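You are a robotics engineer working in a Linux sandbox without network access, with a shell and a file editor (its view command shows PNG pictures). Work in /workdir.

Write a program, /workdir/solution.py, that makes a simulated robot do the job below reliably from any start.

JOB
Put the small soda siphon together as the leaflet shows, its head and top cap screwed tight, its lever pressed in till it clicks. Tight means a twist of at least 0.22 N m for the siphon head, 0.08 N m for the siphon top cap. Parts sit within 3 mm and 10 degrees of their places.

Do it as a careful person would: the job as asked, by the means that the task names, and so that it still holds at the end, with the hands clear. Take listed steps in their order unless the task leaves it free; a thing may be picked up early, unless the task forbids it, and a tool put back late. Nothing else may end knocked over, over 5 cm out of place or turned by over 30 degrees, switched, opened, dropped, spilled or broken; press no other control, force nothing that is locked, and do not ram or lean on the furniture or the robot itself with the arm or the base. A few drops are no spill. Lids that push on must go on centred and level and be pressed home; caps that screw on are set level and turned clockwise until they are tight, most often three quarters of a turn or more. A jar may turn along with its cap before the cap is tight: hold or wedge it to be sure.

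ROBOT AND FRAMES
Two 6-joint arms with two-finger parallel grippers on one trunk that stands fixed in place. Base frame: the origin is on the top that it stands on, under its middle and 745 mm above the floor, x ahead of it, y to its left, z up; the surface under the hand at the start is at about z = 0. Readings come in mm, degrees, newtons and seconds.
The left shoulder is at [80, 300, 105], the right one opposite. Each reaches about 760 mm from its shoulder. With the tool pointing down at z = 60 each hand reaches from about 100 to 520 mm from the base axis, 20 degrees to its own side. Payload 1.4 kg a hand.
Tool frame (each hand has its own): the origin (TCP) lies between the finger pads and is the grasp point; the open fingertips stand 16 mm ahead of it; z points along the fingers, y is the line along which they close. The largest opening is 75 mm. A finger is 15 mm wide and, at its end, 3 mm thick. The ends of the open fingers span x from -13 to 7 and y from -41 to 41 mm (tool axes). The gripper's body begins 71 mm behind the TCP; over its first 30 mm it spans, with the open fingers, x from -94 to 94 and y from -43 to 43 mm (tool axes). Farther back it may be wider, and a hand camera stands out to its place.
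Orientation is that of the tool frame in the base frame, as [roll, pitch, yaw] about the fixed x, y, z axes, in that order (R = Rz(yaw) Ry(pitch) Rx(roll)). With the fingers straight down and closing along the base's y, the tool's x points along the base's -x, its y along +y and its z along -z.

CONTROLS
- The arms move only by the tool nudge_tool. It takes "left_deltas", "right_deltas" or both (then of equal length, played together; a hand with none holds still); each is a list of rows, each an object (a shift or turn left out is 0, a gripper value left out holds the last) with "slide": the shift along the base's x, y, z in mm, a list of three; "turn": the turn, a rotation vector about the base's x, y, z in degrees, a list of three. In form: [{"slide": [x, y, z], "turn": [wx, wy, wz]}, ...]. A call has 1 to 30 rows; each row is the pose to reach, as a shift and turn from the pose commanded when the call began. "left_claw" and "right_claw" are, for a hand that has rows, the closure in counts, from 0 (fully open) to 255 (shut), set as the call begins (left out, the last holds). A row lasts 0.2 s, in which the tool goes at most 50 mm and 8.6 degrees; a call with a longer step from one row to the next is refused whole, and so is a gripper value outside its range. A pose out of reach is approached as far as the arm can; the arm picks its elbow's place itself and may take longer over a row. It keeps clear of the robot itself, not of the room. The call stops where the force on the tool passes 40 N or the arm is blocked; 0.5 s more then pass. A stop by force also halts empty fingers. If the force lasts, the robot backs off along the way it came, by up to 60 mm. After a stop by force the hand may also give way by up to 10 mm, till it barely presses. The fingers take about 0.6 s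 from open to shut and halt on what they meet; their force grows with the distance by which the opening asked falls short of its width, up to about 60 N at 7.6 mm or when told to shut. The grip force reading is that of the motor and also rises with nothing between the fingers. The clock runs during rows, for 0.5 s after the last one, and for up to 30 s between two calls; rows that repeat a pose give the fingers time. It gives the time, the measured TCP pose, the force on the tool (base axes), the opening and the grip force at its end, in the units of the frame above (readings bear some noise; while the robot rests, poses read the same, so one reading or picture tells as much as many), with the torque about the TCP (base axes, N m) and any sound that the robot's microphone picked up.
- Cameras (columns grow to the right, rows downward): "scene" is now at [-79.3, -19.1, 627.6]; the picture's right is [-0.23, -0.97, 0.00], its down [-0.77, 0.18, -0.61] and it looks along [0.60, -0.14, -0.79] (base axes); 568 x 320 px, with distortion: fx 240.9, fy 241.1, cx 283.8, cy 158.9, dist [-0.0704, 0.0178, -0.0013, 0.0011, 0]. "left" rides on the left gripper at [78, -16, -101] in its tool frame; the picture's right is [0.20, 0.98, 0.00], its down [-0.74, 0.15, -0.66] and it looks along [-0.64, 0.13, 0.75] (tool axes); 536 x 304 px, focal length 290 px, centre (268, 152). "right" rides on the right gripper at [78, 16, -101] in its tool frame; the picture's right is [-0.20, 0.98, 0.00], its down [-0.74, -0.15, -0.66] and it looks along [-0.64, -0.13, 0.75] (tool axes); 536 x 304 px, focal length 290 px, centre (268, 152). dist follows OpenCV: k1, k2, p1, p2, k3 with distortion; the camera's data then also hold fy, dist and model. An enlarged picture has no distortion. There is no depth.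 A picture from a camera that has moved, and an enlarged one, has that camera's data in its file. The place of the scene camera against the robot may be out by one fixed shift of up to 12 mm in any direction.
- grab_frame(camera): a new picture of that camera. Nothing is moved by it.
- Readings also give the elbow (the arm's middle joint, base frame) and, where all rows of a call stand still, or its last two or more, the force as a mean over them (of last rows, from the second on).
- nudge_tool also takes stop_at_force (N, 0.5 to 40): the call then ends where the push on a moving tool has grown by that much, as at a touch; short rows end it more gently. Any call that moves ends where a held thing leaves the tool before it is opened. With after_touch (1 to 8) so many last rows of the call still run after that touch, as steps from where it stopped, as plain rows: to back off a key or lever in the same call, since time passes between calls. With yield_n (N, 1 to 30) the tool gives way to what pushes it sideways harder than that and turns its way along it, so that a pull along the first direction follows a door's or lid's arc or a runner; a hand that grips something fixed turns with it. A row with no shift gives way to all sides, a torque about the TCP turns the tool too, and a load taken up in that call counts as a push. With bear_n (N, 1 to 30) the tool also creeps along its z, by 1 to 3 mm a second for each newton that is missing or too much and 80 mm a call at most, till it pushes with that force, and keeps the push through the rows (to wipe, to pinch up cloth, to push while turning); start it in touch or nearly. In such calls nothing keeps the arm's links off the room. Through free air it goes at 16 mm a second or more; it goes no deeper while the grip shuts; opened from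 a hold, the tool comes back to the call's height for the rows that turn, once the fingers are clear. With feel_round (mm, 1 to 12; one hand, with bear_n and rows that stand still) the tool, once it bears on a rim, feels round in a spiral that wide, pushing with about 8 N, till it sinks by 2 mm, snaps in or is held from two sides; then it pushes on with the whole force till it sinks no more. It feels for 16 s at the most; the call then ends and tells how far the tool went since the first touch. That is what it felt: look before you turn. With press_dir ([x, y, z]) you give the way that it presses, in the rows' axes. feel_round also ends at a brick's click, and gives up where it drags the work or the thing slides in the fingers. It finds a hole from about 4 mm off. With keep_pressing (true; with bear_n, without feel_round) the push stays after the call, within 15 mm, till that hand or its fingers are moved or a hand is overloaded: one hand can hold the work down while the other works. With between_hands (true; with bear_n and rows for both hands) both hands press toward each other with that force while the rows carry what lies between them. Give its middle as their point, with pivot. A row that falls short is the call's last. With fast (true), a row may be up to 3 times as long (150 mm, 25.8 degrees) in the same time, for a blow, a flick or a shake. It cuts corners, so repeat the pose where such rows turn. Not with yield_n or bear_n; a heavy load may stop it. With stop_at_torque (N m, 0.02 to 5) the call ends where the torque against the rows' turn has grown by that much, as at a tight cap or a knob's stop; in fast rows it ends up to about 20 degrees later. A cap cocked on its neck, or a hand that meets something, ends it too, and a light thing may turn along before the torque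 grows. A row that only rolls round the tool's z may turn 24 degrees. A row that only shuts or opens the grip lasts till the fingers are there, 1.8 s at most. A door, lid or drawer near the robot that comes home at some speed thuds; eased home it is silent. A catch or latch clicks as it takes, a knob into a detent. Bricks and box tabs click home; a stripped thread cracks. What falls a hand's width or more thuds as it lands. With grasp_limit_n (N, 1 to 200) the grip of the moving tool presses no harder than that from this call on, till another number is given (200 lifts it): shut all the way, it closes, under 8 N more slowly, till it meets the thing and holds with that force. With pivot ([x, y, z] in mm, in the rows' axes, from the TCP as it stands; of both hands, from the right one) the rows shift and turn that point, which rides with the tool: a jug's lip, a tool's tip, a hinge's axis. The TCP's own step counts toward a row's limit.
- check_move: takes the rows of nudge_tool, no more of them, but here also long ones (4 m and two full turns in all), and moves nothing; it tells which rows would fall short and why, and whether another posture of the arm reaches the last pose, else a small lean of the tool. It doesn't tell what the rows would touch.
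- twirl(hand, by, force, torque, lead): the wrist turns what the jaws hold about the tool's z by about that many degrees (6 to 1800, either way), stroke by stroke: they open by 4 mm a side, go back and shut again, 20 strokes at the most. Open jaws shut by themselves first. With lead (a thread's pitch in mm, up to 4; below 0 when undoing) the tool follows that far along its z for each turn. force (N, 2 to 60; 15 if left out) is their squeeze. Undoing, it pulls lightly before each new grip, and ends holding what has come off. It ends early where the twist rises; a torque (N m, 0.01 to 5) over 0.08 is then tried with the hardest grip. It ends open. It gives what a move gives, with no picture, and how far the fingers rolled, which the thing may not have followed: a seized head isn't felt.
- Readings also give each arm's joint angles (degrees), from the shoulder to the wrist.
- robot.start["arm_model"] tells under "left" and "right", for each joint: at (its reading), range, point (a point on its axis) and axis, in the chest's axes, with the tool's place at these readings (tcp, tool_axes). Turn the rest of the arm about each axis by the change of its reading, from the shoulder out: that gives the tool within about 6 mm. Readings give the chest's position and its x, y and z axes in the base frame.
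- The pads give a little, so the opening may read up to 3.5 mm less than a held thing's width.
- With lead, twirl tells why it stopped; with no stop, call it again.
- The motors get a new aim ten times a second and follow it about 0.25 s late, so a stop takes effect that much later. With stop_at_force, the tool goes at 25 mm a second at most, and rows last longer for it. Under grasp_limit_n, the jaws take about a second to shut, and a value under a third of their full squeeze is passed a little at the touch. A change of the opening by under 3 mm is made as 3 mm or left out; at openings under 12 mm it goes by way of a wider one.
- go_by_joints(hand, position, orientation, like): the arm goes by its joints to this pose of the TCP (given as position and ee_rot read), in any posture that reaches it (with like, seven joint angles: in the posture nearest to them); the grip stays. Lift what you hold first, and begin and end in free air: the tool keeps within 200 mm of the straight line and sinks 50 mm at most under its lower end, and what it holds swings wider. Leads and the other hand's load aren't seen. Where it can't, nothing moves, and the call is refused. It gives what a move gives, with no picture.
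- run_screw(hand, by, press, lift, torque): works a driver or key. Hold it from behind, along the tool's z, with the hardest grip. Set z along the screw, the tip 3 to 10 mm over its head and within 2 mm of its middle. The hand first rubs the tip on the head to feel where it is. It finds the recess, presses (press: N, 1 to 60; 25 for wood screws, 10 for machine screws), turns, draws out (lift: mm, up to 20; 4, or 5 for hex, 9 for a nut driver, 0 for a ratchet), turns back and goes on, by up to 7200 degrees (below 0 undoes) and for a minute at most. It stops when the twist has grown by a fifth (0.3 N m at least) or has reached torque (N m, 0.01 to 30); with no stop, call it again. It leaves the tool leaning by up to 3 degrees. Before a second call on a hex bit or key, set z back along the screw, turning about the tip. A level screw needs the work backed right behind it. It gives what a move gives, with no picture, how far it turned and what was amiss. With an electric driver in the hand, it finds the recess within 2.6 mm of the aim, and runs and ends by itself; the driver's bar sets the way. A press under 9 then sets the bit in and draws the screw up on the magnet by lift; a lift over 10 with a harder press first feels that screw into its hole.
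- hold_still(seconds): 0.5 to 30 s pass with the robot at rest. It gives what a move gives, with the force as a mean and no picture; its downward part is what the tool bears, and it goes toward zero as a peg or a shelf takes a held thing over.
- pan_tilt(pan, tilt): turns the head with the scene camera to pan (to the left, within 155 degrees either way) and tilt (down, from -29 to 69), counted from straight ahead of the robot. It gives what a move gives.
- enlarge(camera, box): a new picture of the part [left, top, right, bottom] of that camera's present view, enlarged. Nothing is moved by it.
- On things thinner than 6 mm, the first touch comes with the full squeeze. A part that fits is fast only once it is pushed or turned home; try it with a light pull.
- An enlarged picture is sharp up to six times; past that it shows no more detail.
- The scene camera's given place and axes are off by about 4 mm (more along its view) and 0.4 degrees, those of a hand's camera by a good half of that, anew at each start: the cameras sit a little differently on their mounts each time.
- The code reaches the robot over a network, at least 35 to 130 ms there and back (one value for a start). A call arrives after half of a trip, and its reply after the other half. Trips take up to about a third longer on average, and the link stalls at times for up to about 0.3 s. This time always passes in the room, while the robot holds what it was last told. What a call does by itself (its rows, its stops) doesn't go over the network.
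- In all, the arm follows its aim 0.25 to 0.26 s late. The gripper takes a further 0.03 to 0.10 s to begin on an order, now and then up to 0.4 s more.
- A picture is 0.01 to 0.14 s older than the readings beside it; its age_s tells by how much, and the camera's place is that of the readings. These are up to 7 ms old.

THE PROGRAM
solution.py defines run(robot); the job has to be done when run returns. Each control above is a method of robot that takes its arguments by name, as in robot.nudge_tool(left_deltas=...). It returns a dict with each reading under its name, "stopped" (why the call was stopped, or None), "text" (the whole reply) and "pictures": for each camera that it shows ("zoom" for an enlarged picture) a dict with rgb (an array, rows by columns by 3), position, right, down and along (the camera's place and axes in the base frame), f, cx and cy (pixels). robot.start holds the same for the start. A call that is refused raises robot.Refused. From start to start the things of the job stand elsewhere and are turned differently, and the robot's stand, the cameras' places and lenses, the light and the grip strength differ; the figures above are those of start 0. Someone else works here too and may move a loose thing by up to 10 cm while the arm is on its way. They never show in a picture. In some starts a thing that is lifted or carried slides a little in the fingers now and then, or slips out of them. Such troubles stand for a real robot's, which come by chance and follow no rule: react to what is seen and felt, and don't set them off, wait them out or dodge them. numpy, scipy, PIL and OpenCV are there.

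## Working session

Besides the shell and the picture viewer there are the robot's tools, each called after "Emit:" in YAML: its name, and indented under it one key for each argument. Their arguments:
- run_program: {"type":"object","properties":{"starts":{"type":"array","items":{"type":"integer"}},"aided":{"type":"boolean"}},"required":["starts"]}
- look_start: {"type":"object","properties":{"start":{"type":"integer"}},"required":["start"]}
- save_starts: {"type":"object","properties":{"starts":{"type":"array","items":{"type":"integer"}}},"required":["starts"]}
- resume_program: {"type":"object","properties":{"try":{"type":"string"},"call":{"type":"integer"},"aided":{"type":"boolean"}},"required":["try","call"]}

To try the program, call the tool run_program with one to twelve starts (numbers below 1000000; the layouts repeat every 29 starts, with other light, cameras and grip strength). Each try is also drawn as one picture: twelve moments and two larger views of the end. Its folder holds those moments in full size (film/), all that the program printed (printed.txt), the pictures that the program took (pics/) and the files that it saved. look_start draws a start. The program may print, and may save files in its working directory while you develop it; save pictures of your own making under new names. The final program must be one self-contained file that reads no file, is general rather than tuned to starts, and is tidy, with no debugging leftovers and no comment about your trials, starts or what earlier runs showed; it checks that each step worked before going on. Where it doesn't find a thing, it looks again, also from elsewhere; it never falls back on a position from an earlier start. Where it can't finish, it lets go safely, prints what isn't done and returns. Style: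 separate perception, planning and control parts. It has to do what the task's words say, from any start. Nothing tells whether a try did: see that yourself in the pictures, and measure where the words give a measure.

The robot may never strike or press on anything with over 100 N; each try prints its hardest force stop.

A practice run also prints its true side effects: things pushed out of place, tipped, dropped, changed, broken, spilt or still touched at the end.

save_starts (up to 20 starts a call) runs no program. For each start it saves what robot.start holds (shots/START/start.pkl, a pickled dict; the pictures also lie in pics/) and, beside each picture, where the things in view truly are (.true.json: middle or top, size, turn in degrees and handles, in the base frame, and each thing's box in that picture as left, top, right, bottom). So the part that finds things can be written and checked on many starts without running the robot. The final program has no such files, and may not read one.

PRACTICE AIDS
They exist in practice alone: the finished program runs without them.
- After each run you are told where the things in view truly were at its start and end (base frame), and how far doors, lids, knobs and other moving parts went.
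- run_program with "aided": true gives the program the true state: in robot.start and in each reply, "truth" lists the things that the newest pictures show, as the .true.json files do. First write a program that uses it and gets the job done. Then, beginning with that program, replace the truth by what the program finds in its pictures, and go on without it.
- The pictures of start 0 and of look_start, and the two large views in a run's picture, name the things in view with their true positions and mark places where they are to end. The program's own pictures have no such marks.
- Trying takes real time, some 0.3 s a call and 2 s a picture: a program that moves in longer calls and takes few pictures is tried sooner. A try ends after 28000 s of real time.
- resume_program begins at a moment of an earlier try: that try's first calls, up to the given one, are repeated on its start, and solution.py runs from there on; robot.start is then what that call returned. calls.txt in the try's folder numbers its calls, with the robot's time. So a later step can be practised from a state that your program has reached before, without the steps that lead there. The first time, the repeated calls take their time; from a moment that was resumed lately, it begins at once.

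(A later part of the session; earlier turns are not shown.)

```bash
cd /workdir && cat src/p_job.py && cat src/x_dev.py
```

```text
# =====================================================================================
# The job
# =====================================================================================

Step = collections.namedtuple('Step', 'title work')


class Job:
    """The steps of the leaflet. Each starts from what is known of the table, so that it can be tried again."""

    TRIES = 12

    def __init__(self, robot):
        self.mover = Mover(robot)
        self.link, self.world, self.hands = self.mover.link, self.mover.world, self.mover.hands
        self.eyes, self.planner, self.survey = self.mover.eyes, self.mover.planner, Survey(self.mover.eyes)
        self.steps = [Step('look at the table', self.prepare),
                      Step('stand the bottle between the arms', self.site_bottle)]
        for name in ORDER:
            self.steps.append(self.fitting(name))
            if PARTS[name].pitch:
                self.steps.append(Step(f'screw the {name} tight', functools.partial(self.screw, PARTS[name])))
        self.steps.append(Step('take the hands clear', self.clear))

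    def fitting(self, name):
        return Step(f'put the {name} in place', functools.partial(self.fit, self.world.things[name]))

    def run(self):
        troubles, tried, upset = collections.Counter(), collections.defaultdict(list), False
        while self.steps and troubles[self.steps[0].title] < self.TRIES:
            title, work = self.steps[0]
            self.mover.tried = tried[title]
            if not upset: checkpoint(self, title)  # dev
            try:
                if upset:
                    self.recover()
                work()
                self.steps.pop(0)
                upset = False
            except Exception as trouble:
                if not isinstance(trouble, Trouble): import traceback; print(traceback.format_exc())  # dev
                print(f'Trouble: {trouble}')
                troubles[title] += 1
                upset = True
        if self.steps:
                self.clear()
            print('Not done: ' + '; '.join(step.title for step in self.steps))
        else:
            print('The siphon is put together.')

    @contextlib.contextmanager
    def risking(self, names):
        """If the work at the siphon goes wrong meanwhile, go back to make sure of some parts that sit loose there."""
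        try:
            yield
        except Exception:
            self.steps[:0] = map(self.fitting, names)
            raise

    # ---- finding things

    def missing(self):
        held = [hand.load for hand in self.hands.values()]
        return [thing for thing in self.world.things.values()
                if thing.T is None and thing.name not in self.world.fitted and thing not in held]

    def prepare(self):
        self.world.ground.learn(self.eyes.camera('scene'))
        for hand in self.hands.values():
            self.mover.rise(hand)
            if not self.eyes.measure_mount(hand):
                self.eyes.measure_mount(hand)
        for hand in self.hands.values():
            hand.travel([hand.joints, FOLDED])
        self.link.call('pan_tilt', pan=0, tilt=55)
        self.world.ground.learn(self.eyes.picture('scene'))
        self.survey.find('scene', self.missing(), closely=True)
        for hand in self.hands.values():
            self.take_bearings(hand)
            self.mover.rest(hand)
        self.hunt(list(self.world.things.values()))

    def take_bearings(self, hand):
        """Learn where a hand truly is, by looking at standing things from two sides and from a safe distance."""
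        marks = [thing for thing in self.world.loose() if thing.standing and thing.name not in ('tube', 'spring')]
        blind, looks = None, 0
        for least, thing in itertools.product((45, 35), marks):
            point, room = apply(thing.T, thing.shape.middle), 25 if looks else least
            for lookout in self.planner.lookouts(hand, point, (10, 25, 40), (270, 330), room, blind=blind)[:1]:
                self.mover.go(hand, lookout.plan)
                if self.eyes.sight(hand, thing):
                    blind, looks = heading(point - self.eyes.camera(hand.side).eye), looks + 1
                    self.glance_round(hand, [mark for mark in marks if mark is not thing])
            if looks == 2:
                return
        if not looks:
            raise Trouble(f'the {hand.side} hand cannot take its bearings')

    def glance_round(self, hand, marks):
        """Sight the two nearest of some things that a hand's camera shows."""
        seen = 0
        for mark in sorted(marks, key=lambda mark: norm(mark.centre - hand.pose[:3, 3])):
            if seen < 2 and self.eyes.glance(hand, mark):
                seen += 1

    def viewpoints(self):
        """Cameras to search with, each brought into place when its turn comes, and whether to search closely."""
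        coverage = Coverage(self.survey)
        for camera in ('scene',) + SIDES:
            yield camera, False
        coverage.discount('scene')
        for hand in self.hands.values():
            self.mover.rest(hand)
        yield 'scene', True
        coverage.discount('scene')
        postures = [(hand.side, joints) for hand in self.hands.values() if hand.load is None
                    for joints in self.planner.vantages(hand)]
        for side, joints in itertools.islice(iter(lambda: coverage.best_view(postures), None), 16):
            coverage.discount(side, joints)
            self.hands[side].open()
            with contextlib.suppress(Trouble):
                self.mover.go(self.hands[side], joints)
            yield side, False

    def make_sure(self, thing):
        """Take a close look at a thing that has been found only dimly. Tells whether its place is known after that."""
        hand = self.mover.look_down_on(thing, self.hands.values()) if thing.T is not None and thing.dim else None
        if hand is not None:
            if thing.tumbled:
                self.survey.find(hand.side, [thing])
            if not self.eyes.sight(hand, thing):
                thing.lose()
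        return thing.T is not None

    def hunt(self, things):
        """Search for things from more and more places. Gives those that are still missing."""
        things = [thing for thing in things if not self.make_sure(thing)]
        for camera, closely in self.viewpoints() if things else ():
            self.survey.find(camera, things, closely)
            things = [thing for thing in things if not self.make_sure(thing)]
            if not things:
                break
        for thing in things:
            thing.decoys.clear()
        return things

    def check_table(self):
        """Find again whatever has gone from its place."""
        vanished = self.survey.vanished()
        gone = [thing for thing in self.world.loose() if thing.suspect or thing in vanished]
        print('  gone', [thing.name for thing in gone])  # dev
        for thing in gone:
            thing.lose()
        self.hunt([thing for thing in self.missing() if thing in gone])

    def recover(self):
        for hand in self.hands.values():
            hand.relax(keep_weight=True)
            if hand.load is not None:
                with contextlib.suppress(Trouble):
                    self.mover.check_load(hand)
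        self.check_table()

    def need(self, *things):
        for thing in self.hunt([thing for thing in self.missing() if thing in things]):
            raise Trouble(f'the {thing.name} cannot be found')

    def holder_of(self, thing):
        return next((hand for hand in self.hands.values() if hand.load is thing), None)

    # ---- the steps

    def site_bottle(self):
        bottle = self.world.bottle
        self.set_down_loads()
        self.need(bottle)
        site = self.planner.best_site()
        print('site', site, self.planner.site)  # dev
        if norm(site - self.planner.site) > 1:
            self.mover.carry_bottle(site)

    def set_down_loads(self):
        for hand in self.hands.values():
            if hand.load is not None:
                self.mover.lay_down(hand)

    def fit(self, thing):
        """Put a part in its place. One that has slipped from the hand over the siphon is first looked for there."""
        self.need(self.world.bottle)
        if thing.goal is not None and thing in self.missing():
            self.world.fit(thing, thing.goal)
        if thing.name not in self.world.fitted:
            self.put_in(thing)
        self.check_seat(thing)

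    def put_in(self, thing):
        if not self.planner.fittable(thing.part):
            self.site_bottle()
            raise Trouble(f'the bottle stood where the {thing.name} cannot be fitted')
        if not self.holder_of(thing):
            self.set_down_loads()
        self.need(thing)
        hand = self.holder_of(thing) or self.fetch(thing)
        self.check_table()
        self.need(self.world.bottle)
        spins = [self.mover.find_slot()] if thing.name == 'lever' else None
        matings = best_first(option._replace(merit=option.merit - wariness(self.mover.tried, hand, option.plan[1]))
                             for option in self.planner.matings(hand, thing.part, thing.in_hand, spins))
        if top_merit(matings) < -2 or hand.attempts == 2:
            self.set_down_loads()
            self.mover.tried.clear()
            raise Trouble(f'the {thing.name} cannot be fitted as it is held')
        spin, tool = matings[0].plan
        self.mover.tried.append((hand, tool))
        hand.attempts += 1
        mating = Mating(self.mover, hand, spin)
        mating.present()
        with self.risking([name for name in list(self.world.fitted)[-1:] if not PARTS[name].pitch]):
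            mating.insert()
        mating.let_go()

    def check_seat(self, thing):
        """Make sure that a part has stayed where it was put: by seeing it there, or else by finding it nowhere else.
        If it sits high or askew, or is a lever that has not been pressed, it is taken off again."""
        part, T = thing.part, self.world.bottle.T @ self.world.fitted[thing.name]
        guess = pose(self.planner.site + EZ * min(T[2, 3], part.berth), rot_z(heading(T[:3, 0])))
        highest, unpressed = part.berth + 2.8, thing.name == 'lever' and thing.goal is not None
        T = self.mover.find_seated(thing, guess, highest)
        print('seated', thing.name, None if T is None else (T[:3, 3] - guess[:3, 3], np.degrees(T[:2, 2])))  # dev
        if T is None or T[2, 3] > highest or unpressed:
            perch = self.mover.find_perched(thing, guess)
            T = T if perch is None else perch
        if T is None:
            self.world.unfit(thing)
            if not self.hunt([thing]) and thing.dim:
                self.set_down_loads()
                self.hunt([thing])
            if thing.T is not None and not thing.dim:
                raise Trouble(f'the {thing.name} has fallen off the siphon')
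        elif T[2, 3] > highest or angle_between(T[:3, 2], EZ) > 10 or unpressed:
            self.set_down_loads()
            thing.goal = guess
            self.mover.take_back(thing, T)
            raise Trouble(f'the {thing.name} did not sit right')
        self.world.fit(thing, T if part.pitch and T is not None else guess)

    def fetch(self, thing):
        """Pick a part up, after whatever it takes to make that possible. Gives the hand."""
        for _ in range(4):
            if not self.make_handy(thing):
                break
            self.mover.tried.clear()
            self.need(thing)
        spins = [self.face_slot(thing)] if thing.name == 'lever' else None
        return self.mover.pick(thing, lambda: self.planner.picks(thing, spins))[0]

    def make_handy(self, thing):
        """Move a part that lies badly for being picked and fitted. Tells whether it has been moved."""
        doubt, picks = 3 * len(self.mover.tried), self.planner.picks(thing)
        direct = top_merit(picks) - doubt
        if direct > 30:
            return False
        shifting = top_merit(self.planner.grips(thing, fitting=False)) - doubt
        if max(direct - 10, shifting) < -12 and self.planner.drags(thing):
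            self.mover.drag(thing)
            self.make_sure(thing)
        elif top_merit(self.planner.resettings(thing)) > direct + 45:
            self.mover.reset(thing)
        elif not picks:
            self.mover.turn_over(thing)
        else:
            return False
        return True

    def face_slot(self, lever):
        """Turn the siphon, if the lever is then easier to fit. Gives the heading of its slot."""
        slot, turns = self.mover.find_slot(), np.arange(0, 360, 10)
        merits = np.array([top_merit(self.planner.picks(lever, [slot - turn])) for turn in turns])
        steady = ndimage.minimum_filter1d(merits, 3, mode='wrap') - turns / 60
        print('lever merits', merits.round())  # dev
        if merits[0] < steady.max() - 4:
            self.turn_siphon(turns[np.argmax(steady)])
        return self.mover.find_slot()

    def turn_siphon(self, angle):
        """Turn the whole siphon clockwise by its tight head."""
        head = PARTS['head']
        yaws, hand = max(((self.planner.sweeps(hand, head)[0], hand) for hand in self.hands.values()),
                         key=lambda way: len(way[0]))
        if len(yaws) < 6:
            raise Trouble('no hand can turn the siphon')
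        spare = max(0, len(yaws) - 23) // 2
        goal = slot_heading(self.world) - angle
        with Turning(self.mover, hand, head, yaws[spare], yaws[-1 - spare]) as turning:
            for _ in range(10):
                turning.wind_back()
                self.mover.confirm(hand, self.world.bottle)
                left = (slot_heading(self.world) - goal + 20) % 360 - 20
                if left < 5:
                    return
                turning.stroke(min(left, turning.first - turning.last))

    def screw(self, part):
        self.need(self.world.bottle)
        ways = best_first(way._replace(merit=way.merit - wariness(self.mover.tried, way.hand, way.plan[0]))
                          for way in self.planner.screwings(part))
        if not ways:
            self.site_bottle()
            raise Trouble(f'the bottle stood where the {part.name} cannot be screwed on')
        _, hand, (hold, first, last) = ways[0]
        holder, thing, highest = self.mover.partner(hand), self.world.things[part.name], part.seat + 2.2
        self.mover.tried.append((hand, hold))
        with self.risking([part.name]):
            with self.mover.holding(holder, hold), Turning(self.mover, hand, part, first, last, holder) as turning:
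                firm = turning.tighten()
            if part.name == 'head':
                self.mover.find_slot()
            T = self.mover.find_seated(thing, self.world.bottle.T @ self.world.fitted[part.name], highest)
            if T is None:
                raise Trouble(f'the {part.name} cannot be seen on the siphon')
        print('screwed', T[:3, 3], heading(T[:3, 0]))  # dev
        self.world.fit(thing, T)
        if not firm or T[2, 3] > highest:
            raise Trouble(f'the {part.name} is not tight')
        self.world.fit(thing, pose(rotation=T[:3, :3]))

    def clear(self):
        self.set_down_loads()
        for hand in self.hands.values():
            self.mover.rest(hand)


def run(robot):
    Job(robot).run()


import pickle, os, builtins
np.set_printoptions(precision=2, suppress=True, linewidth=200)
_f = open('out.txt', 'w')
def print(*a, **k):
    builtins.print(*a, file=_f, flush=True, **k)
os.makedirs('tr', exist_ok=True); _n = [0]
def trace(tag, view, items, fit=None):
    _n[0] += 1; k = 1.5
    im = cv2.resize(view.rgb[..., ::-1], None, fx=k, fy=k, interpolation=cv2.INTER_CUBIC)
    for shape, T in items:
        e = Edges(view, shape, T, spacing=6)
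        if len(e):
            for p in e.pixels(T)[0]: cv2.circle(im, tuple(int(v) for v in np.round(((p+.5)*k-.5)*16)), 14, (0,255,0), -1, cv2.LINE_AA, 4)
    text = f'{_n[0]} {tag}' + (f' {fit.score:.2f} n{fit.count:.0f}' if fit else '')
    cv2.putText(im, text, (3, 18), 0, 0.6, (0,255,255), 2); cv2.imwrite(f'tr/{_n[0]:03d}.jpg', im)
    pickle.dump(dict(tag=tag, rgb=view.rgb, frame=view.frame, f=view.f, centre=view.centre, dist=view.dist, poses=[T for _, T in items], covers=[T for _, T in view.covers], fit=fit and (fit.score, fit.T)), open(f'tr/{_n[0]:03d}.pkl', 'wb'))
    print('  #', text, *([fit.position, 'axis', np.degrees(fit.axis[:2])] if fit else []))
NAMES = {'bottle':'small siphon bottle','seal':'neck seal','tube':'dip tube','head':'siphon head','plunger':'valve plunger','lever':'siphon lever','spring':'valve spring','cap':'siphon top cap'}
def state(hand, tag=''):
    r = hand.link.readings
    print(f'{tag} t{r["clock"]} {hand.side} p', hand.pose[:3,3], 'lag', hand.lag, 'E', hand.effort(twisting=True), 'F', hand.force, 'M', hand.torque, 'w', hand.opening, r[hand.side+'_grip_force'], r['stopped'] if 'stopped' in r else '', {k: v for k, v in r.items() if not k.startswith(('left', 'right', 'chest', 'head pan', 'clock', 'text', 'pictures', 'stopped', 'truth'))})
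_calls = [0]; _call = Link.call; _truth = {}
def _counted(self, tool, **a):
    r = _call(self, tool, **a); _calls[0] += 1
    if r.get('heard'): print('  SOUND', _calls[0], r['heard'])
    if r.get('stopped'): print('  STOPPED', _calls[0], r['stopped'])
    for t in r.get('truth') or []:
        o = _truth.get(t['name'])
        if o is None or norm(np.subtract(o['centre'], t['centre'])) > 30: pass
        _truth[t['name']] = t
    return r
Link.call = _counted
class _P(pickle.Pickler):
    def persistent_id(s, o):
        if isinstance(o, type) and globals().get(o.__name__) is o and o.__module__ == Link.__module__: return ('cls', o.__name__)
        if isinstance(o, Part) and PARTS[o.name] is o: return ('part', o.name)
        if isinstance(o, Body): return ('body', o.name)
        if isinstance(o, Shape):
            for k, v in SHAPES.items():
                if v is o: return ('shape', k)
        if o is s.robot: return ('robot', 0)
class _U(pickle.Unpickler):
    def persistent_load(s, k): return s.robot if k[0] == 'robot' else {'cls': globals(), 'part': PARTS, 'body': BODIES, 'shape': SHAPES}[k[0]][k[1]]
import time; _t0 = time.time()
def checkpoint(job, title):
    m = job.mover; k = 12 - len(job.steps)
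    if k and not os.path.exists(f'ck_{k}.pkl'):
        for v in m.eyes.whole.values(): v._tone = {}
        m.link.call('hold_still', seconds=0.5)
        with open(f'ck_{k}.pkl', 'wb') as f:
            p = _P(f); p.robot = m.link.robot; p.dump((m, _calls[0]))
    print(f'===== STEP {k} {title}: call {_calls[0]} clock {m.link.readings["clock"]} real {time.time() - _t0:.0f} cpu {time.process_time():.0f}')
def resume(robot, run, k):
    import glob
    with open(glob.glob(f'/workdir/runs/{run}/ck_{k}.pkl')[0], 'rb') as f:
        u = _U(f); u.robot = robot; m, _calls[0] = u.load()
    real = globals()['Mover']; globals()['Mover'] = lambda robot: m
    job = Job(robot); globals()['Mover'] = real; job.steps = job.steps[k:]
    return job
_log = open('log.pkl', 'wb'); _send = Hand.send
def _logged(self, aims, **o):
    a0, q0 = self.aim, self.read; r = _send(self, aims, **o)
    pickle.dump(dict(side=self.side, a0=a0, q0=q0, aims=np.array(aims), q=self.read, F=self.force, M=self.torque, load=self.load and self.load.name, stopped=r['stopped'], o=o, w=self.opening, t=r['clock']), _log); _log.flush()
    return r
Hand.send = _logged
DROP = []; Thing.former = None
_travel = Hand.travel
def _dropping(self, corners, speed=36.0):
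    if self.load is not None and self.load.name in DROP:
        DROP.remove(self.load.name)
        path = np.vstack([between_joints(a, b, 8.0)[1:] for a, b in zip(corners, corners[1:])])
        rng = np.random.default_rng(int(abs(path.sum()) * 10)); k = int(len(path) * rng.uniform(0.1, 1.0))
        self.follow([self.aim] + list(path[:max(2, k)]), speed); claw = self.claw
        print('DROPPING', self.load.name, (self.pose @ self.load.in_hand)[:3, 3])
        self.set_claw(max(0, round(255 * (1 - (self.opening + 12) / 75)))); self.send([self.aim] * 2); self.set_claw(claw); self.send([self.aim] * 3)
        raise Trouble('dropped on purpose: ' + self.load.name)
    return _travel(self, corners, speed)
Hand.travel = _dropping
_run = run
def run(robot):
    import traceback
    try: (resume(robot, *RESUME).run if RESUME else lambda: _run(robot))()
    except Exception: print(traceback.format_exc()); builtins.print(traceback.format_exc()[-600:])
    builtins.print('\n'.join(l[:110] for l in open('out.txt').read().split('\n') if l.startswith(('Trouble', 'Not done', 'The siphon', '  STOPPED', 'no click', 'Traceback'))))
RESUME = None
Thing.goal = None; Thing.slides = 0; Hand.friction = 9.0
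SLIP = {}
_gate = Mating.pass_gate
def _slipping(self, gate, below):
    if SLIP.get(self.part.name):
        dx, dy, dz = SLIP[self.part.name].pop(0); hand = self.hand
        self.offset = np.array([dx, dy, 0.0]); self.hover(max(gate + dz, gate + 2), 0.8)
        if dz < 2: self.sink(gate + dz)
        print('SLIPPING', self.part.name, self.foot); claw = hand.claw
        hand.set_claw(max(0, round(255 * (1 - (hand.opening + 9) / 75)))); hand.send([hand.aim] * 2)
        self.sink(gate + dz + 14)
        hand.set_claw(claw); hand.send([hand.aim] * 3)
        raise Trouble('slipped on purpose: ' + self.part.name)
    return _gate(self, gate, below)
Mating.pass_gate = _slipping
```

```bash
cd /workdir && cat src/n_siphon.py && cat src/c_parts.py
```

```text
# =====================================================================================
# Control: putting a part into the siphon, and screwing it down
# =====================================================================================

class Mating:
    """A held part on its way into the siphon. Heights are those of its foot.
    The bias is how far it truly hangs from where it is reckoned to be."""

    def __init__(self, mover, hand, spin):
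        self.mover, self.eyes, self.bottle = mover, mover.eyes, mover.world.bottle
        self.hand, self.watcher, self.thing, self.part = hand, mover.partner(hand), hand.load, hand.load.part
        self.spin = spin
        self.top = self.part.gates[0] + 14
        steep = unit(apply(inv(self.thing.in_hand), self.eyes.mounts[hand.side][:3, 3]))[2] > 0.8
        own = () if steep or self.part.name == 'tube' else (hand.side,)
        self.cameras = own + (self.watcher.side, 'scene')
        self.bias, self.offset, self.height, self.lag = np.zeros(3), np.zeros(3), self.top, np.zeros(6)

    def pose_at(self, height):
        return pose(self.bottle.T[:3, 3] + height * EZ, rot_z(self.spin))

    def tool(self, height):
        return shifted(self.pose_at(height), self.offset - self.bias) @ inv(self.thing.in_hand)

    @property
    def held(self):
        return shifted(self.hand.pose @ self.thing.in_hand, self.bias)

    @property
    def foot(self):
        return self.held[:3, 3] - self.bottle.T[:3, 3]

    @property
    def mouth(self):
        return self.pose_at(self.part.gates[0])[:3, 3]

    def present(self):
        """Bring the part over the siphon, and the other hand's camera to where it sees both from the side."""
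        mover, eyes, hand = self.mover, self.eyes, self.hand
        mover.go(hand, hand.joints_for(self.tool(self.top)))
        self.thing.goal = self.pose_at(self.part.berth)
        mover.check_load(hand)
        cameras = [name for name in self.cameras if name != self.watcher.side and eyes.commands(name, self.mouth)]
        seen = hand.side in cameras and eyes.sight(hand, self.bottle)
        if not (self.post_watcher(*cameras[:1]) and eyes.sight(self.watcher, self.bottle) or seen):
            self.bottle.suspect = True
            raise Trouble('the bottle is not where it was')

    def post_watcher(self, camera=None):
        """Take the other hand to a lookout across the view of a camera. Tells whether there is one."""
        watcher, blind = self.watcher, camera and heading(self.mouth - self.eyes.camera(camera).eye)
        for lookout in self.mover.planner.posts(self.hand, self.part, self.tool(self.part.release), blind)[:3]:
            watcher.open()
            if self.mover.drive(watcher, lookout.plan):
                return True
        return False

    def views(self, gate, reach):
        """Views of the part over a gate. If the cameras as they stand are not enough, the watcher goes round."""
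        for name in self.cameras:
            yield self.eyes.over_siphon(name, self.thing, self.held, gate, reach)
        if self.post_watcher(self.watcher.side):
            yield self.eyes.over_siphon(self.watcher.side, self.thing, self.held, gate, reach)

    def measure(self, gate, reach):
        """See from two sides how the part truly hangs over a gate. Tells whether that worked."""
        T = self.eyes.compare(self.thing, self.views(gate, reach), self.held, gate, reach)
        if T is None:
            return False
        held = self.hand.pose @ self.thing.in_hand
        turn = align(held[:3, 2], T[:3, 2]) if self.thing.body.round else T[:3, :3] @ held[:3, :3].T
        held = turned(held, turn, apply(held, self.part.grip))
        self.thing.in_hand, self.bias = inv(self.hand.pose) @ held, T[:3, 3] - held[:3, 3]
        print('  foot', self.foot, 'bias', self.bias)  # dev
        return True

    def sink(self, height, speed=6.0):
        """Straight down or up, allowing for the lag of the joints."""
        hand, heights = self.hand, np.linspace(self.height, height, 2 + int(abs(height - self.height) / 4))
        path = [hand.joints_for(self.tool(z)) for z in heights]
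        self.height = height
        hand.require(hand.follow([hand.aim] + [q + hand.lead(q) + self.lag for q in path[1:]], speed))

    def hover(self, height, across):
        """Come down to a height in free air, again and again till the joints' lag in sinking is learnt."""
        for attempt in range(8):
            self.sink(height + 8)
            self.sink(height)
            miss = self.foot - self.offset - height * EZ
            there = norm(miss[:2]) < across * max(1.0, attempt / 4) and abs(miss[2]) < 1.8
            behind = np.clip(self.hand.joints_for(self.tool(height)) - self.hand.joints, -1.0, 1.0)
            self.lag += (0.25 if there else 0.6) * behind
            if there:
                break
        print('  hover', attempt, self.foot)  # dev

    def descend(self, height, leeway):
        """Sink till the foot is at a height, pushing no more than gently. Tells whether it got about there."""
        self.sink(height)
        if self.foot[2] > height + 1.0:
            self.sink(height - min(self.foot[2] - height, 3.0))
        state(self.hand, f'descend {height} foot {self.foot}')  # dev
        return self.foot[2] < height + leeway

    def insert(self):
        """Take the part down through its gates, to where it is let go."""
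        gates = self.part.gates
        try:
            self.hover(gates[0] + 7, 3.0)
            if not (self.measure(gates[0], 4.0) or self.measure(gates[0], 10.0)):
                raise Trouble(f'the {self.part.name} cannot be seen over the siphon')
            for gate, below in zip(gates, [gate + 4 for gate in gates[1:]] + [self.part.release]):
                self.pass_gate(gate, below)
            if self.part.name == 'lever':
                self.press_home()
        except Exception:
            self.bottle.oriented, self.bottle.doubt = False, 12.0
            self.hand.exert(self.part.weight, apply(self.thing.in_hand, self.thing.body.centre))
            self.height = self.foot[2]
            self.sink(self.top)
            raise

    def pass_gate(self, gate, below):
        """Line the part up over a gate and peck till it is through. Later rounds try a little to each side."""
        for attempt in range(6):
            self.offset = np.zeros(3)
            for _ in range(3):
                self.hover(gate + 3, 1.2)
                before = self.bias
                if not self.measure(gate, 3.0) or norm((self.bias - before)[:2]) < 1.2:
                    break
            self.offset = 0.8 * (attempt > 1) * direction(90 * attempt)
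            for _ in range(3):
                self.hover(gate + 3, 0.6)
                if self.peck(gate, below):
                    return
                self.bottle.landmark = None
        raise Trouble(f'the {self.part.name} does not go in')

    def peck(self, gate, below):
        """Sink through a gate to a height below it, stage by stage. Tells whether the part got in."""
        for depth in [depth for depth in (5, 15, 30, 55, 85, 120) if depth < gate - below - 2] + [gate - below]:
            if not self.descend(gate - depth, np.clip(depth / 5, 2, 12)):
                if depth > 10:
                    raise Trouble(f'the {self.part.name} sticks on its way down')
                return False
        return True

    def press_home(self):
        """Push ever harder till there is a click, or a joint gives way too far."""
        link = self.mover.link
        link.heard = []
        for force in range(6, 32, 3):
            self.hand.exert(-force, self.part.depth)
            self.sink(self.part.seat)
            state(self.hand, f'press {force} foot {self.foot}')  # dev
            if link.heard or np.abs(self.hand.aim - self.hand.joints).max() > 17.5:
                break
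        self.hand.exert()
        self.sink(self.part.seat)
        if not link.heard:
            raise Trouble(f'the {self.part.name} does not click')

    def let_go(self):
        """Open the hand and draw it back."""
        hand = self.hand
        T = pose(self.mover.planner.site + EZ * self.part.berth, rot_z(heading(self.held[:3, 0])))
        hand.relax()
        hand.open(self.part.opening)
        self.thing.shape, self.thing.goal, self.bottle.landmark = self.thing.body.shape, None, None
        self.mover.world.fit(self.thing, T)
        hand.line(backed(hand.pose, 35))


class Turning:
    """A hand that turns a part on the siphon clockwise, in strokes from a first heading to a last one.
    With a holder on the bottle that screws the part down; without one, the whole siphon turns."""

    def __init__(self, mover, hand, part, first, last, holder=None):
        self.mover, self.world, self.hand, self.part, self.holder = mover, mover.world, hand, part, holder
        self.first, self.last, self.yaw = first, last, last

    @property
    def height(self):
        return self.world.fitted[self.part.name][2, 3]

    @property
    def twist(self):
        """The twist between the two hands: the mean of three rough readings."""
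        return (self.hand.torque[2] - self.hand.effort(twisting=True)[3] - self.holder.torque[2]) / 3

    def tool(self, yaw):
        return self.mover.planner.turning_pose(self.part, self.height, yaw)

    def __enter__(self):
        hand, partner = self.hand, self.mover.partner(self.hand)
        hand.open(self.part.opening)
        if partner.idle:
            postures = np.array([hand.joints_for(self.tool(yaw)) for yaw in np.linspace(self.first, self.last, 5)])
            self.mover.rest(partner, hand.arm_balls(postures))
        self.mover.go(hand, hand.joints_for(backed(self.tool(self.last), 35)))
        self.mover.confirm(hand, self.world.bottle)
        if self.holder:
            self.mover.take_hold(self.holder)
        hand.line(self.tool(self.last))
        return self

    def __exit__(self, *_):
        self.hand.relax()
        self.hand.open(self.part.opening)
        self.hand.line(backed(self.hand.pose, 35))

    def wind_back(self):
        yaws = np.linspace(self.yaw, self.first, 2 + int((self.first - self.yaw) / 3))
        self.hand.require(self.hand.sweep([self.tool(yaw) for yaw in yaws]))
        self.yaw = self.first

    def stroke(self, span):
        """Grip, turn bit by bit and let go. Tells whether the part was so firm that the fingers slid on it."""
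        hand, part, bottle = self.hand, self.part, self.world.bottle
        hand.reach(self.tool(self.first), part.depth, across=1.0, rise=1.5)
        if abs(hand.close(part.squeeze) - part.width + 1.5) > 2.7:
            raise Trouble(f'the grip on the {part.name} failed')
        start, centre, firm = hand.pose, apply(hand.pose, part.depth), False
        drop = min(part.pitch / 360, max(0.0, self.height - part.seat) / span) if self.holder else 0.0
        bottle.landmark, bottle.oriented = None, bottle.oriented and part.name != 'head'
        hand.exert(-1.5, part.depth)
        twists = []  # dev
        stops = span * np.array((0, 0.4, 0.52, 0.64, 1) if self.holder else (0, 1))
        for begin, end in zip(stops, stops[1:]):
            turns = np.linspace(begin, end, 2 + int((end - begin) / 2))[1:]
            poses = [shifted(turned(start, rot_z(-turn), centre), -EZ * drop * turn) for turn in turns]
            hand.require(hand.sweep(poses, turn=5.0))
            firm = self.holder is not None and self.twist > part.firm
            if self.holder: twists.append((self.twist, hand.torque[2], -hand.effort(twisting=True)[3], -self.holder.torque[2]))  # dev
            if firm:
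                break
        turn = -rotvec(hand.pose[:3, :3] @ start[:3, :3].T)[2]
        print(f'stroke {part.name} h {self.height:.1f} turn {turn:.0f}', np.array(twists).ravel(), f'w {hand.opening}', bottle.T[:2, 3])  # dev
        hand.relax()
        hand.open(part.opening)
        self.yaw = self.first - turn
        self.world.fitted[part.name] = shifted(self.world.fitted[part.name], -EZ * drop * turn)
        if part.name == 'head' and not firm:
            bottle.T = bottle.T @ pose(rotation=rot_z(-turn))
        if self.holder:
            self.mover.follow_hold(self.holder)
        return firm

    def tighten(self):
        """Screw on till the fingers have slid in three strokes running. Tells whether it came to that."""
        span, thing = self.first - self.last, self.world.things[self.part.name]
        for _ in range(5 + math.ceil(360 / span * (1.2 + (self.height - self.part.seat) / self.part.pitch))):
            self.wind_back()
            thing.slides = thing.slides + 1 if self.stroke(span) else 0
            if thing.slides >= 3:
                return True
        return False


# =====================================================================================
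# The parts. Each has its origin at its foot and z upward, as it sits in the siphon
# =====================================================================================

def _lathed(middle, profile):
    return Shape([Lathe(profile)], (0, 0, middle))


def _spout(*body):
    """The parts of the head that are not round: the spout and, opposite it, the slot for the lever."""
    course = [(14, 0, 25.5), (41.25, 0, 28.6), (46.25, 0, 26.7), (55.05, 0, 12.1)]
    spout = [rod(a, b, 4.65, end) for a, b, end in zip(course, course[1:], (0, 0, 1))]
    lines = [[(-12.6, -3.1, 46), (-12.6, 3.1, 46)]]
    for y in (-3.1, 3.1):
        lines += [[(-12.6, y, 46), (-12.6, y, 59)], [(-12.6, y, 59), (-8, y, 59)]]
    return Shape(list(body) + spout, (0, 0, 35), box(-20, -4, -3.1, 3.1, 46, 70) if body else None, lines)


def _lever():
    ring = Lathe([(3.1, 0, 0), (7, 0, 1), (7, 5, 1), (3.7, 5, 0.5), (3.1, 4.4, 1)])
    ends = [[(x, -6.7, 0.1), (x, 6.7, 0.1), (x, 6.7, top), (x, -6.7, top)] for x, top in ((20.7, 9.1), (58.8, 13.4))]
    return Shape([ring, box(6, 21, -2.45, 2.45, 0, 5), Block(*ends, 0.6)], (22, 0, 4))


_HUB = Lathe([(0, 25, 0), (15.3, 25, 0), (15.3, 1.2, 1), (16.3, 0, 0.6), (20, 0, 1), (20, 30, 1), (13, 33, 0.7),
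              (13, 59, 1), (8.7, 59, 0.8), (8, 58, 0.4), (8, 34, 0), (0, 34, 0)])
SHAPES = {
    'bottle': _lathed(178, [(0, 0, 0), (31, 0, 0.3), (33, 3, 0), (33, 121, 0), (28.8, 137, 0), (14.1, 156.6, 0),
                            (14.1, 172, 0), (14.9, 172, 1), (14.9, 183.5, 0.7), (14.3, 185, 0.5), (9.3, 185, 0.4),
                            (9, 160, 0), (0, 160, 0)]),
    'seal': _lathed(8, [(4.5, 0, 0), (8.5, 0, 1), (8.5, 6, 0), (14, 6, 1), (14, 11, 1), (5.6, 11, 0.7), (4.5, 10, 1)]),
    'tube': _lathed(168, [(0, 0, 0), (2.8, 0, 1), (4, 4, 0), (4, 165, 0), (10.8, 165, 1), (10.8, 168, 1),
                          (6, 168, 0.5), (6, 175, 0.5), (5, 176, 0.5), (0, 176, 0)]),
    'head': _spout(_HUB),
    'hub': Shape([_HUB], (0, 0, 35)),
    'spout': Group([(_spout(), np.eye(4))], [(_spout(_HUB), np.eye(4))], (0, 0, 35)),
    'plunger': _lathed(15, [(0, 0, 0), (6.8, 0, 1), (6.8, 3, 0), (7, 3, 1), (7, 12.2, 1), (2.55, 12.2, 0.5),
                            (2.55, 37.1, 0.5), (1.7, 38, 0.5), (0, 38, 0)]),
    'lever': _lever(),
    'spring': Shape([Coil(5.3, 0.75, [(0, 0.75), (0.75, 1.05), (5.2, 13.95), (5.95, 14.25)])], (0, 0, 7.5)),
    'spring hull': _lathed(7.5, [(0, 0, 0), (6, 0, 0), (6, 15, 0), (0, 15, 0)]),
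    'cap': _lathed(14, [(0, 0, 0), (17, 0, 1), (17, 23.2, 1), (12, 25.7, 0), (6, 27.4, 0), (0, 28, 0)]),
    'stand': _lathed(25, [(0, 0, 0), (40, 0, 1), (40, 10, 0.5), (38, 12, 0.5), (21, 12, 0.5), (21, 50, 1),
                          (5, 50, 0.5)]),
}


def finger_shape(opening, edges=False):
    """Both fingers in the tool's frame: as a cover for what lies behind, or with the edges that their camera sees."""
    solids, lines = [], []
    for s in (-1, 1):
        def at(x, out, z):
            return x, s * (opening / 2 + out), z

        def section(back, z, inner, outer):
            return [at(back, inner, z), at(6.3, inner, z), at(6.3, outer, z), at(back, outer, z)]
        if edges:
            outer = [at(5.85, 2.75, 14.3), at(5.85, 7.5, -12.2), at(5.9, 25.1, -54.3), at(5.9, 25.1, -62.2)]
            lines += list(zip(outer, outer[1:]))
            if opening > 40:
                lines += [(at(5.85, -0.4, 14.3), at(-7.7, 0, 14.3)), (at(-7.7, 0, 14.3), at(-42, 1.65, -25.7))]
        else:
            middle = section(-31, -12, 0.5, 8.2)
            solids += [Block(section(-7.7, 15, -0.4, 3.2), middle, 0), Block(middle, section(-75, -62, 2.5, 29), 0)]
    return Shape(solids or [box(0, 1, 0, 1, -200, -199, 0)], (0, 0, -5), lines=lines)


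def _stack(radius, low, high, step=None):
    heights = np.linspace(low, high, max(2, int((high - low) / (step or 0.8 * radius)) + 2))
    return [(0, 0, z, radius) for z in heights]


def _wreath(radius, size, z, count=8):
    return [(*(radius - size) * direction(360 * k / count)[:2], z, size) for k in range(count)]


def _rest(height, tilt=0.0, roll=0.0):
    return pose((0, 0, height), rot_y(tilt) @ rot_z(roll))


class Body:
    """How a thing looks and lies: the balls that cover it, its tint against the table, its area in view and its
    resting poses. The first of these are the usual ones; from the awkward last ones it cannot be picked for fitting."""

    def __init__(self, name, balls, tint, area, rests, centre, usual=1, awkward=0):
        self.name, self.shape, self.balls = name, SHAPES[name], np.array(balls, float)
        self.tint, self.area, self.rests, self.centre = np.array(tint), area, rests, np.array(centre, float)
        self.usual, self.unusual = rests[:usual], rests[usual:]
        self.handy = self.unusual if name == 'tube' else rests[:len(rests) - awkward]
        self.round, self.vivid = name not in ('head', 'lever'), norm(tint) > 0.3
        self.radius = float(np.max(np.linalg.norm(self.balls[:, :3] - self.centre, axis=1) + self.balls[:, 3]))


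BODIES = {body.name: body for body in [
    Body('bottle', _stack(34, 30, 118, 15) + _wreath(34, 12, 11) + [(0, 0, 140, 22)] + _stack(15.5, 160, 172)
         + _wreath(15.5, 6, 180, 6),
         tint=(-1.0, 0.14), area=8000, rests=[_rest(0)], centre=(0, 0, 80)),
    Body('stand', _wreath(40, 7, 6, 16) + _wreath(28, 9, 6) + _wreath(21, 10, 22, 6) + _wreath(21, 10, 42, 6),
         tint=(0.42, 0.07), area=4500, rests=[_rest(0)], centre=(0, 0, 18)),
    Body('tube', _stack(4.5, 4.5, 160, 8) + [(0, 0, 167, 11)],
         tint=(-0.17, 0), area=1500, rests=[_rest(12), _rest(3.8, 87.6)], centre=(0, 0, 100)),
    Body('head', _wreath(20.5, 9, 8) + _wreath(20.5, 9, 23) + _stack(13.5, 36, 47) + _wreath(13.5, 5, 55, 6)
         + [(26, 0, 26.5, 5), (35, 0, 27.5, 5), (44, 0, 28, 5), (49, 0, 22, 5), (53.5, 0, 14.5, 5.5)],
         tint=(-0.25, 0), area=2000, centre=(3, 0, 25), usual=4, awkward=1,
         rests=[_rest(26.5, 103.6, 69), _rest(26.5, 103.6, -69), _rest(20, 89.5, 73), _rest(20, 89.5, -73),
                _rest(0), _rest(59, 180)]),
    Body('cap', _wreath(17.3, 8, 7.5) + _wreath(17.3, 8, 18) + [(0, 0, 17, 11)],
         tint=(0.8, -0.44), area=1200, rests=[_rest(0), _rest(17, 90), _rest(28, 180)], centre=(0, 0, 14), awkward=1),
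    Body('lever', _wreath(7.2, 3, 2.5, 5) + [(11, 0, 2.5, 3.5), (17, 0, 2.5, 3.5)]
         + [(x, 0, 6.5, 7.5) for x in (26, 35, 44, 54)],
         tint=(0.8, -0.44), area=750, centre=(31, 0, 6), awkward=3,
         rests=[_rest(0), _rest(6.9, 90, 90), _rest(6.9, 90, -90), _rest(6.7, 173.6, 180)]),
    Body('seal', _wreath(14, 4, 7.5) + [(0, 0, 5.5, 5.5)],
         tint=(0.77, -0.21), area=550, rests=[_rest(0), _rest(14, 90), _rest(11, 180)], centre=(0, 0, 7), awkward=2),
    Body('plunger', [(0, 0, 6.5, 7.5)] + _stack(3, 15, 35, 5),
         tint=(0.97, 0.3), area=300, rests=[_rest(0), _rest(7, 90), _rest(9, 100)], centre=(0, 0, 13)),
    Body('spring', _wreath(7, 2.5, 2.5, 6) + _wreath(7, 2.5, 7.5, 6) + _wreath(7, 2.5, 12.5, 6),
         tint=(-0.2, 0), area=170, rests=[_rest(0), _rest(6, 90)], centre=(0, 0, 7.5)),
]}


class Part:
    """How a part is handled. Its grip point meets the tool's point depth. Heights are those of its foot on the
    standing bottle: its seat in the end, the narrow gates that it passes on the way down, where it is released, and
    its berth after that. The fingers may point so steeply against its axis, and close along a line with so much slant
    toward its x, y and z. A threaded part has a pitch, and is firm at a twist well over the one asked for."""

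    def __init__(self, name, width, grip, depth, squeeze, leans=(), seat=0.0, gates=(), release=0.0, **more):
        self.name, self.body = name, BODIES[name]
        self.width, self.grip, self.depth = width, np.array(grip, float), np.array(depth, float)
        self.squeeze, self.leans, self.seat, self.gates, self.release = squeeze, leans, seat, gates, release
        self.opening = more.get('opening', min(75.0, width + 22.0))
        self.standoff, self.lift = more.get('standoff', 50.0), more.get('lift', 25.0)
        self.steepest, self.slant = more.get('steepest', 110), more.get('slant', (1, 1, 0.05))
        self.weight, self.pitch, self.firm = (more.get(key, 0.0) for key in ('weight', 'pitch', 'firm'))
        self.berth = release if self.pitch else seat


PARTS = {part.name: part for part in [
    Part('bottle', 66, (0, 0, 106), (-1, 0, 5), 50, (60, 68, 76), weight=3.8, standoff=70, lift=20),
    Part('seal', 28, (0, 0, 9.2), (2, 0, 12.5), 15, (26, 32, 38), seat=179, gates=(185,), release=181.5),
    Part('tube', 21.6, (0, 0, 166.5), (0, 0, 9), 30, (70, 76, 64), seat=25, gates=(190,), release=35, lift=60),
    Part('head', 26, (0, 0, 49), (-1, 0, 8), 58, (40, 50, 60), seat=172.5, gates=(201, 190), release=181,
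         weight=0.7, pitch=3, firm=0.25, opening=44),
    Part('plunger', 5.1, (0, 0, 33.5), (1, 0, 10.5), 20, (36, 41, 47), seat=205, gates=(231.5,), release=209),
    Part('lever', 13.2, (30, 0, 8), (1, 0, 12), 45, (36, 41, 47), seat=218, gates=(243, 231.5), release=222,
         slant=(0.05, 1, 0.05)),
    Part('spring', 12, (0, 0, 12), (1.5, 0, 11.5), 12, (36, 41, 47), seat=223, gates=(243,), release=227),
    Part('cap', 34, (0, 0, 21), (-1, 0, 7), 20, (38, 44, 52), seat=224, gates=(243, 231.5), release=228.5,
         pitch=1.5, firm=0.19, opening=50),
]}
SPARE_GRIPS = [
    Part('bottle', 29.8, (0, 0, 175), (-1, 0, 6), 50, (45, 30, 60, 15), weight=3.8, lift=20),
    Part('seal', 28, (0, 0, 6), (2, 0, 12.5), 15, opening=40, steepest=180),
    *[Part('tube', 8, (0, 0, z), (1, 0, 11), 30, opening=24, steepest=180) for z in (60, 105, 150)],
    Part('head', 40, (0, 0, 9), (-1, 0, 8), 45, opening=58, steepest=180, weight=0.7),
    Part('plunger', 14, (0, 0, 7), (1, 0, 11), 20, opening=26, steepest=180),
    Part('lever', 14, (0, 0, 4), (1, 0, 13), 30, opening=25, slant=(0.3, 1, 0.15)),
    Part('lever', 12.5, (45, 0, 6), (1, 0, 12), 45, opening=26, steepest=180, slant=(0.05, 1, 1)),
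    Part('lever', 5, (11, 0, 2.5), (1, 0, 13), 30, opening=20, steepest=180, slant=(0.05, 1, 1)),
    Part('lever', 66, (26, 0, 3), (1, 0, 13), 20, opening=75, steepest=180, slant=(1, 0.05, 0.15)),
    Part('spring', 12, (0, 0, 9), (1.5, 0, 11.5), 12, opening=23, steepest=180),
    Part('cap', 34, (0, 0, 10), (-1, 0, 9), 20, opening=46, steepest=180),
]
COVERED = {'head': ('seal', 'tube'), 'cap': ('plunger', 'spring')}
WITH_PLAY = {'lever': 'lever', 'spring': 'spring hull'}
ORDER = ('seal', 'tube', 'head', 'plunger', 'lever', 'spring', 'cap')
```

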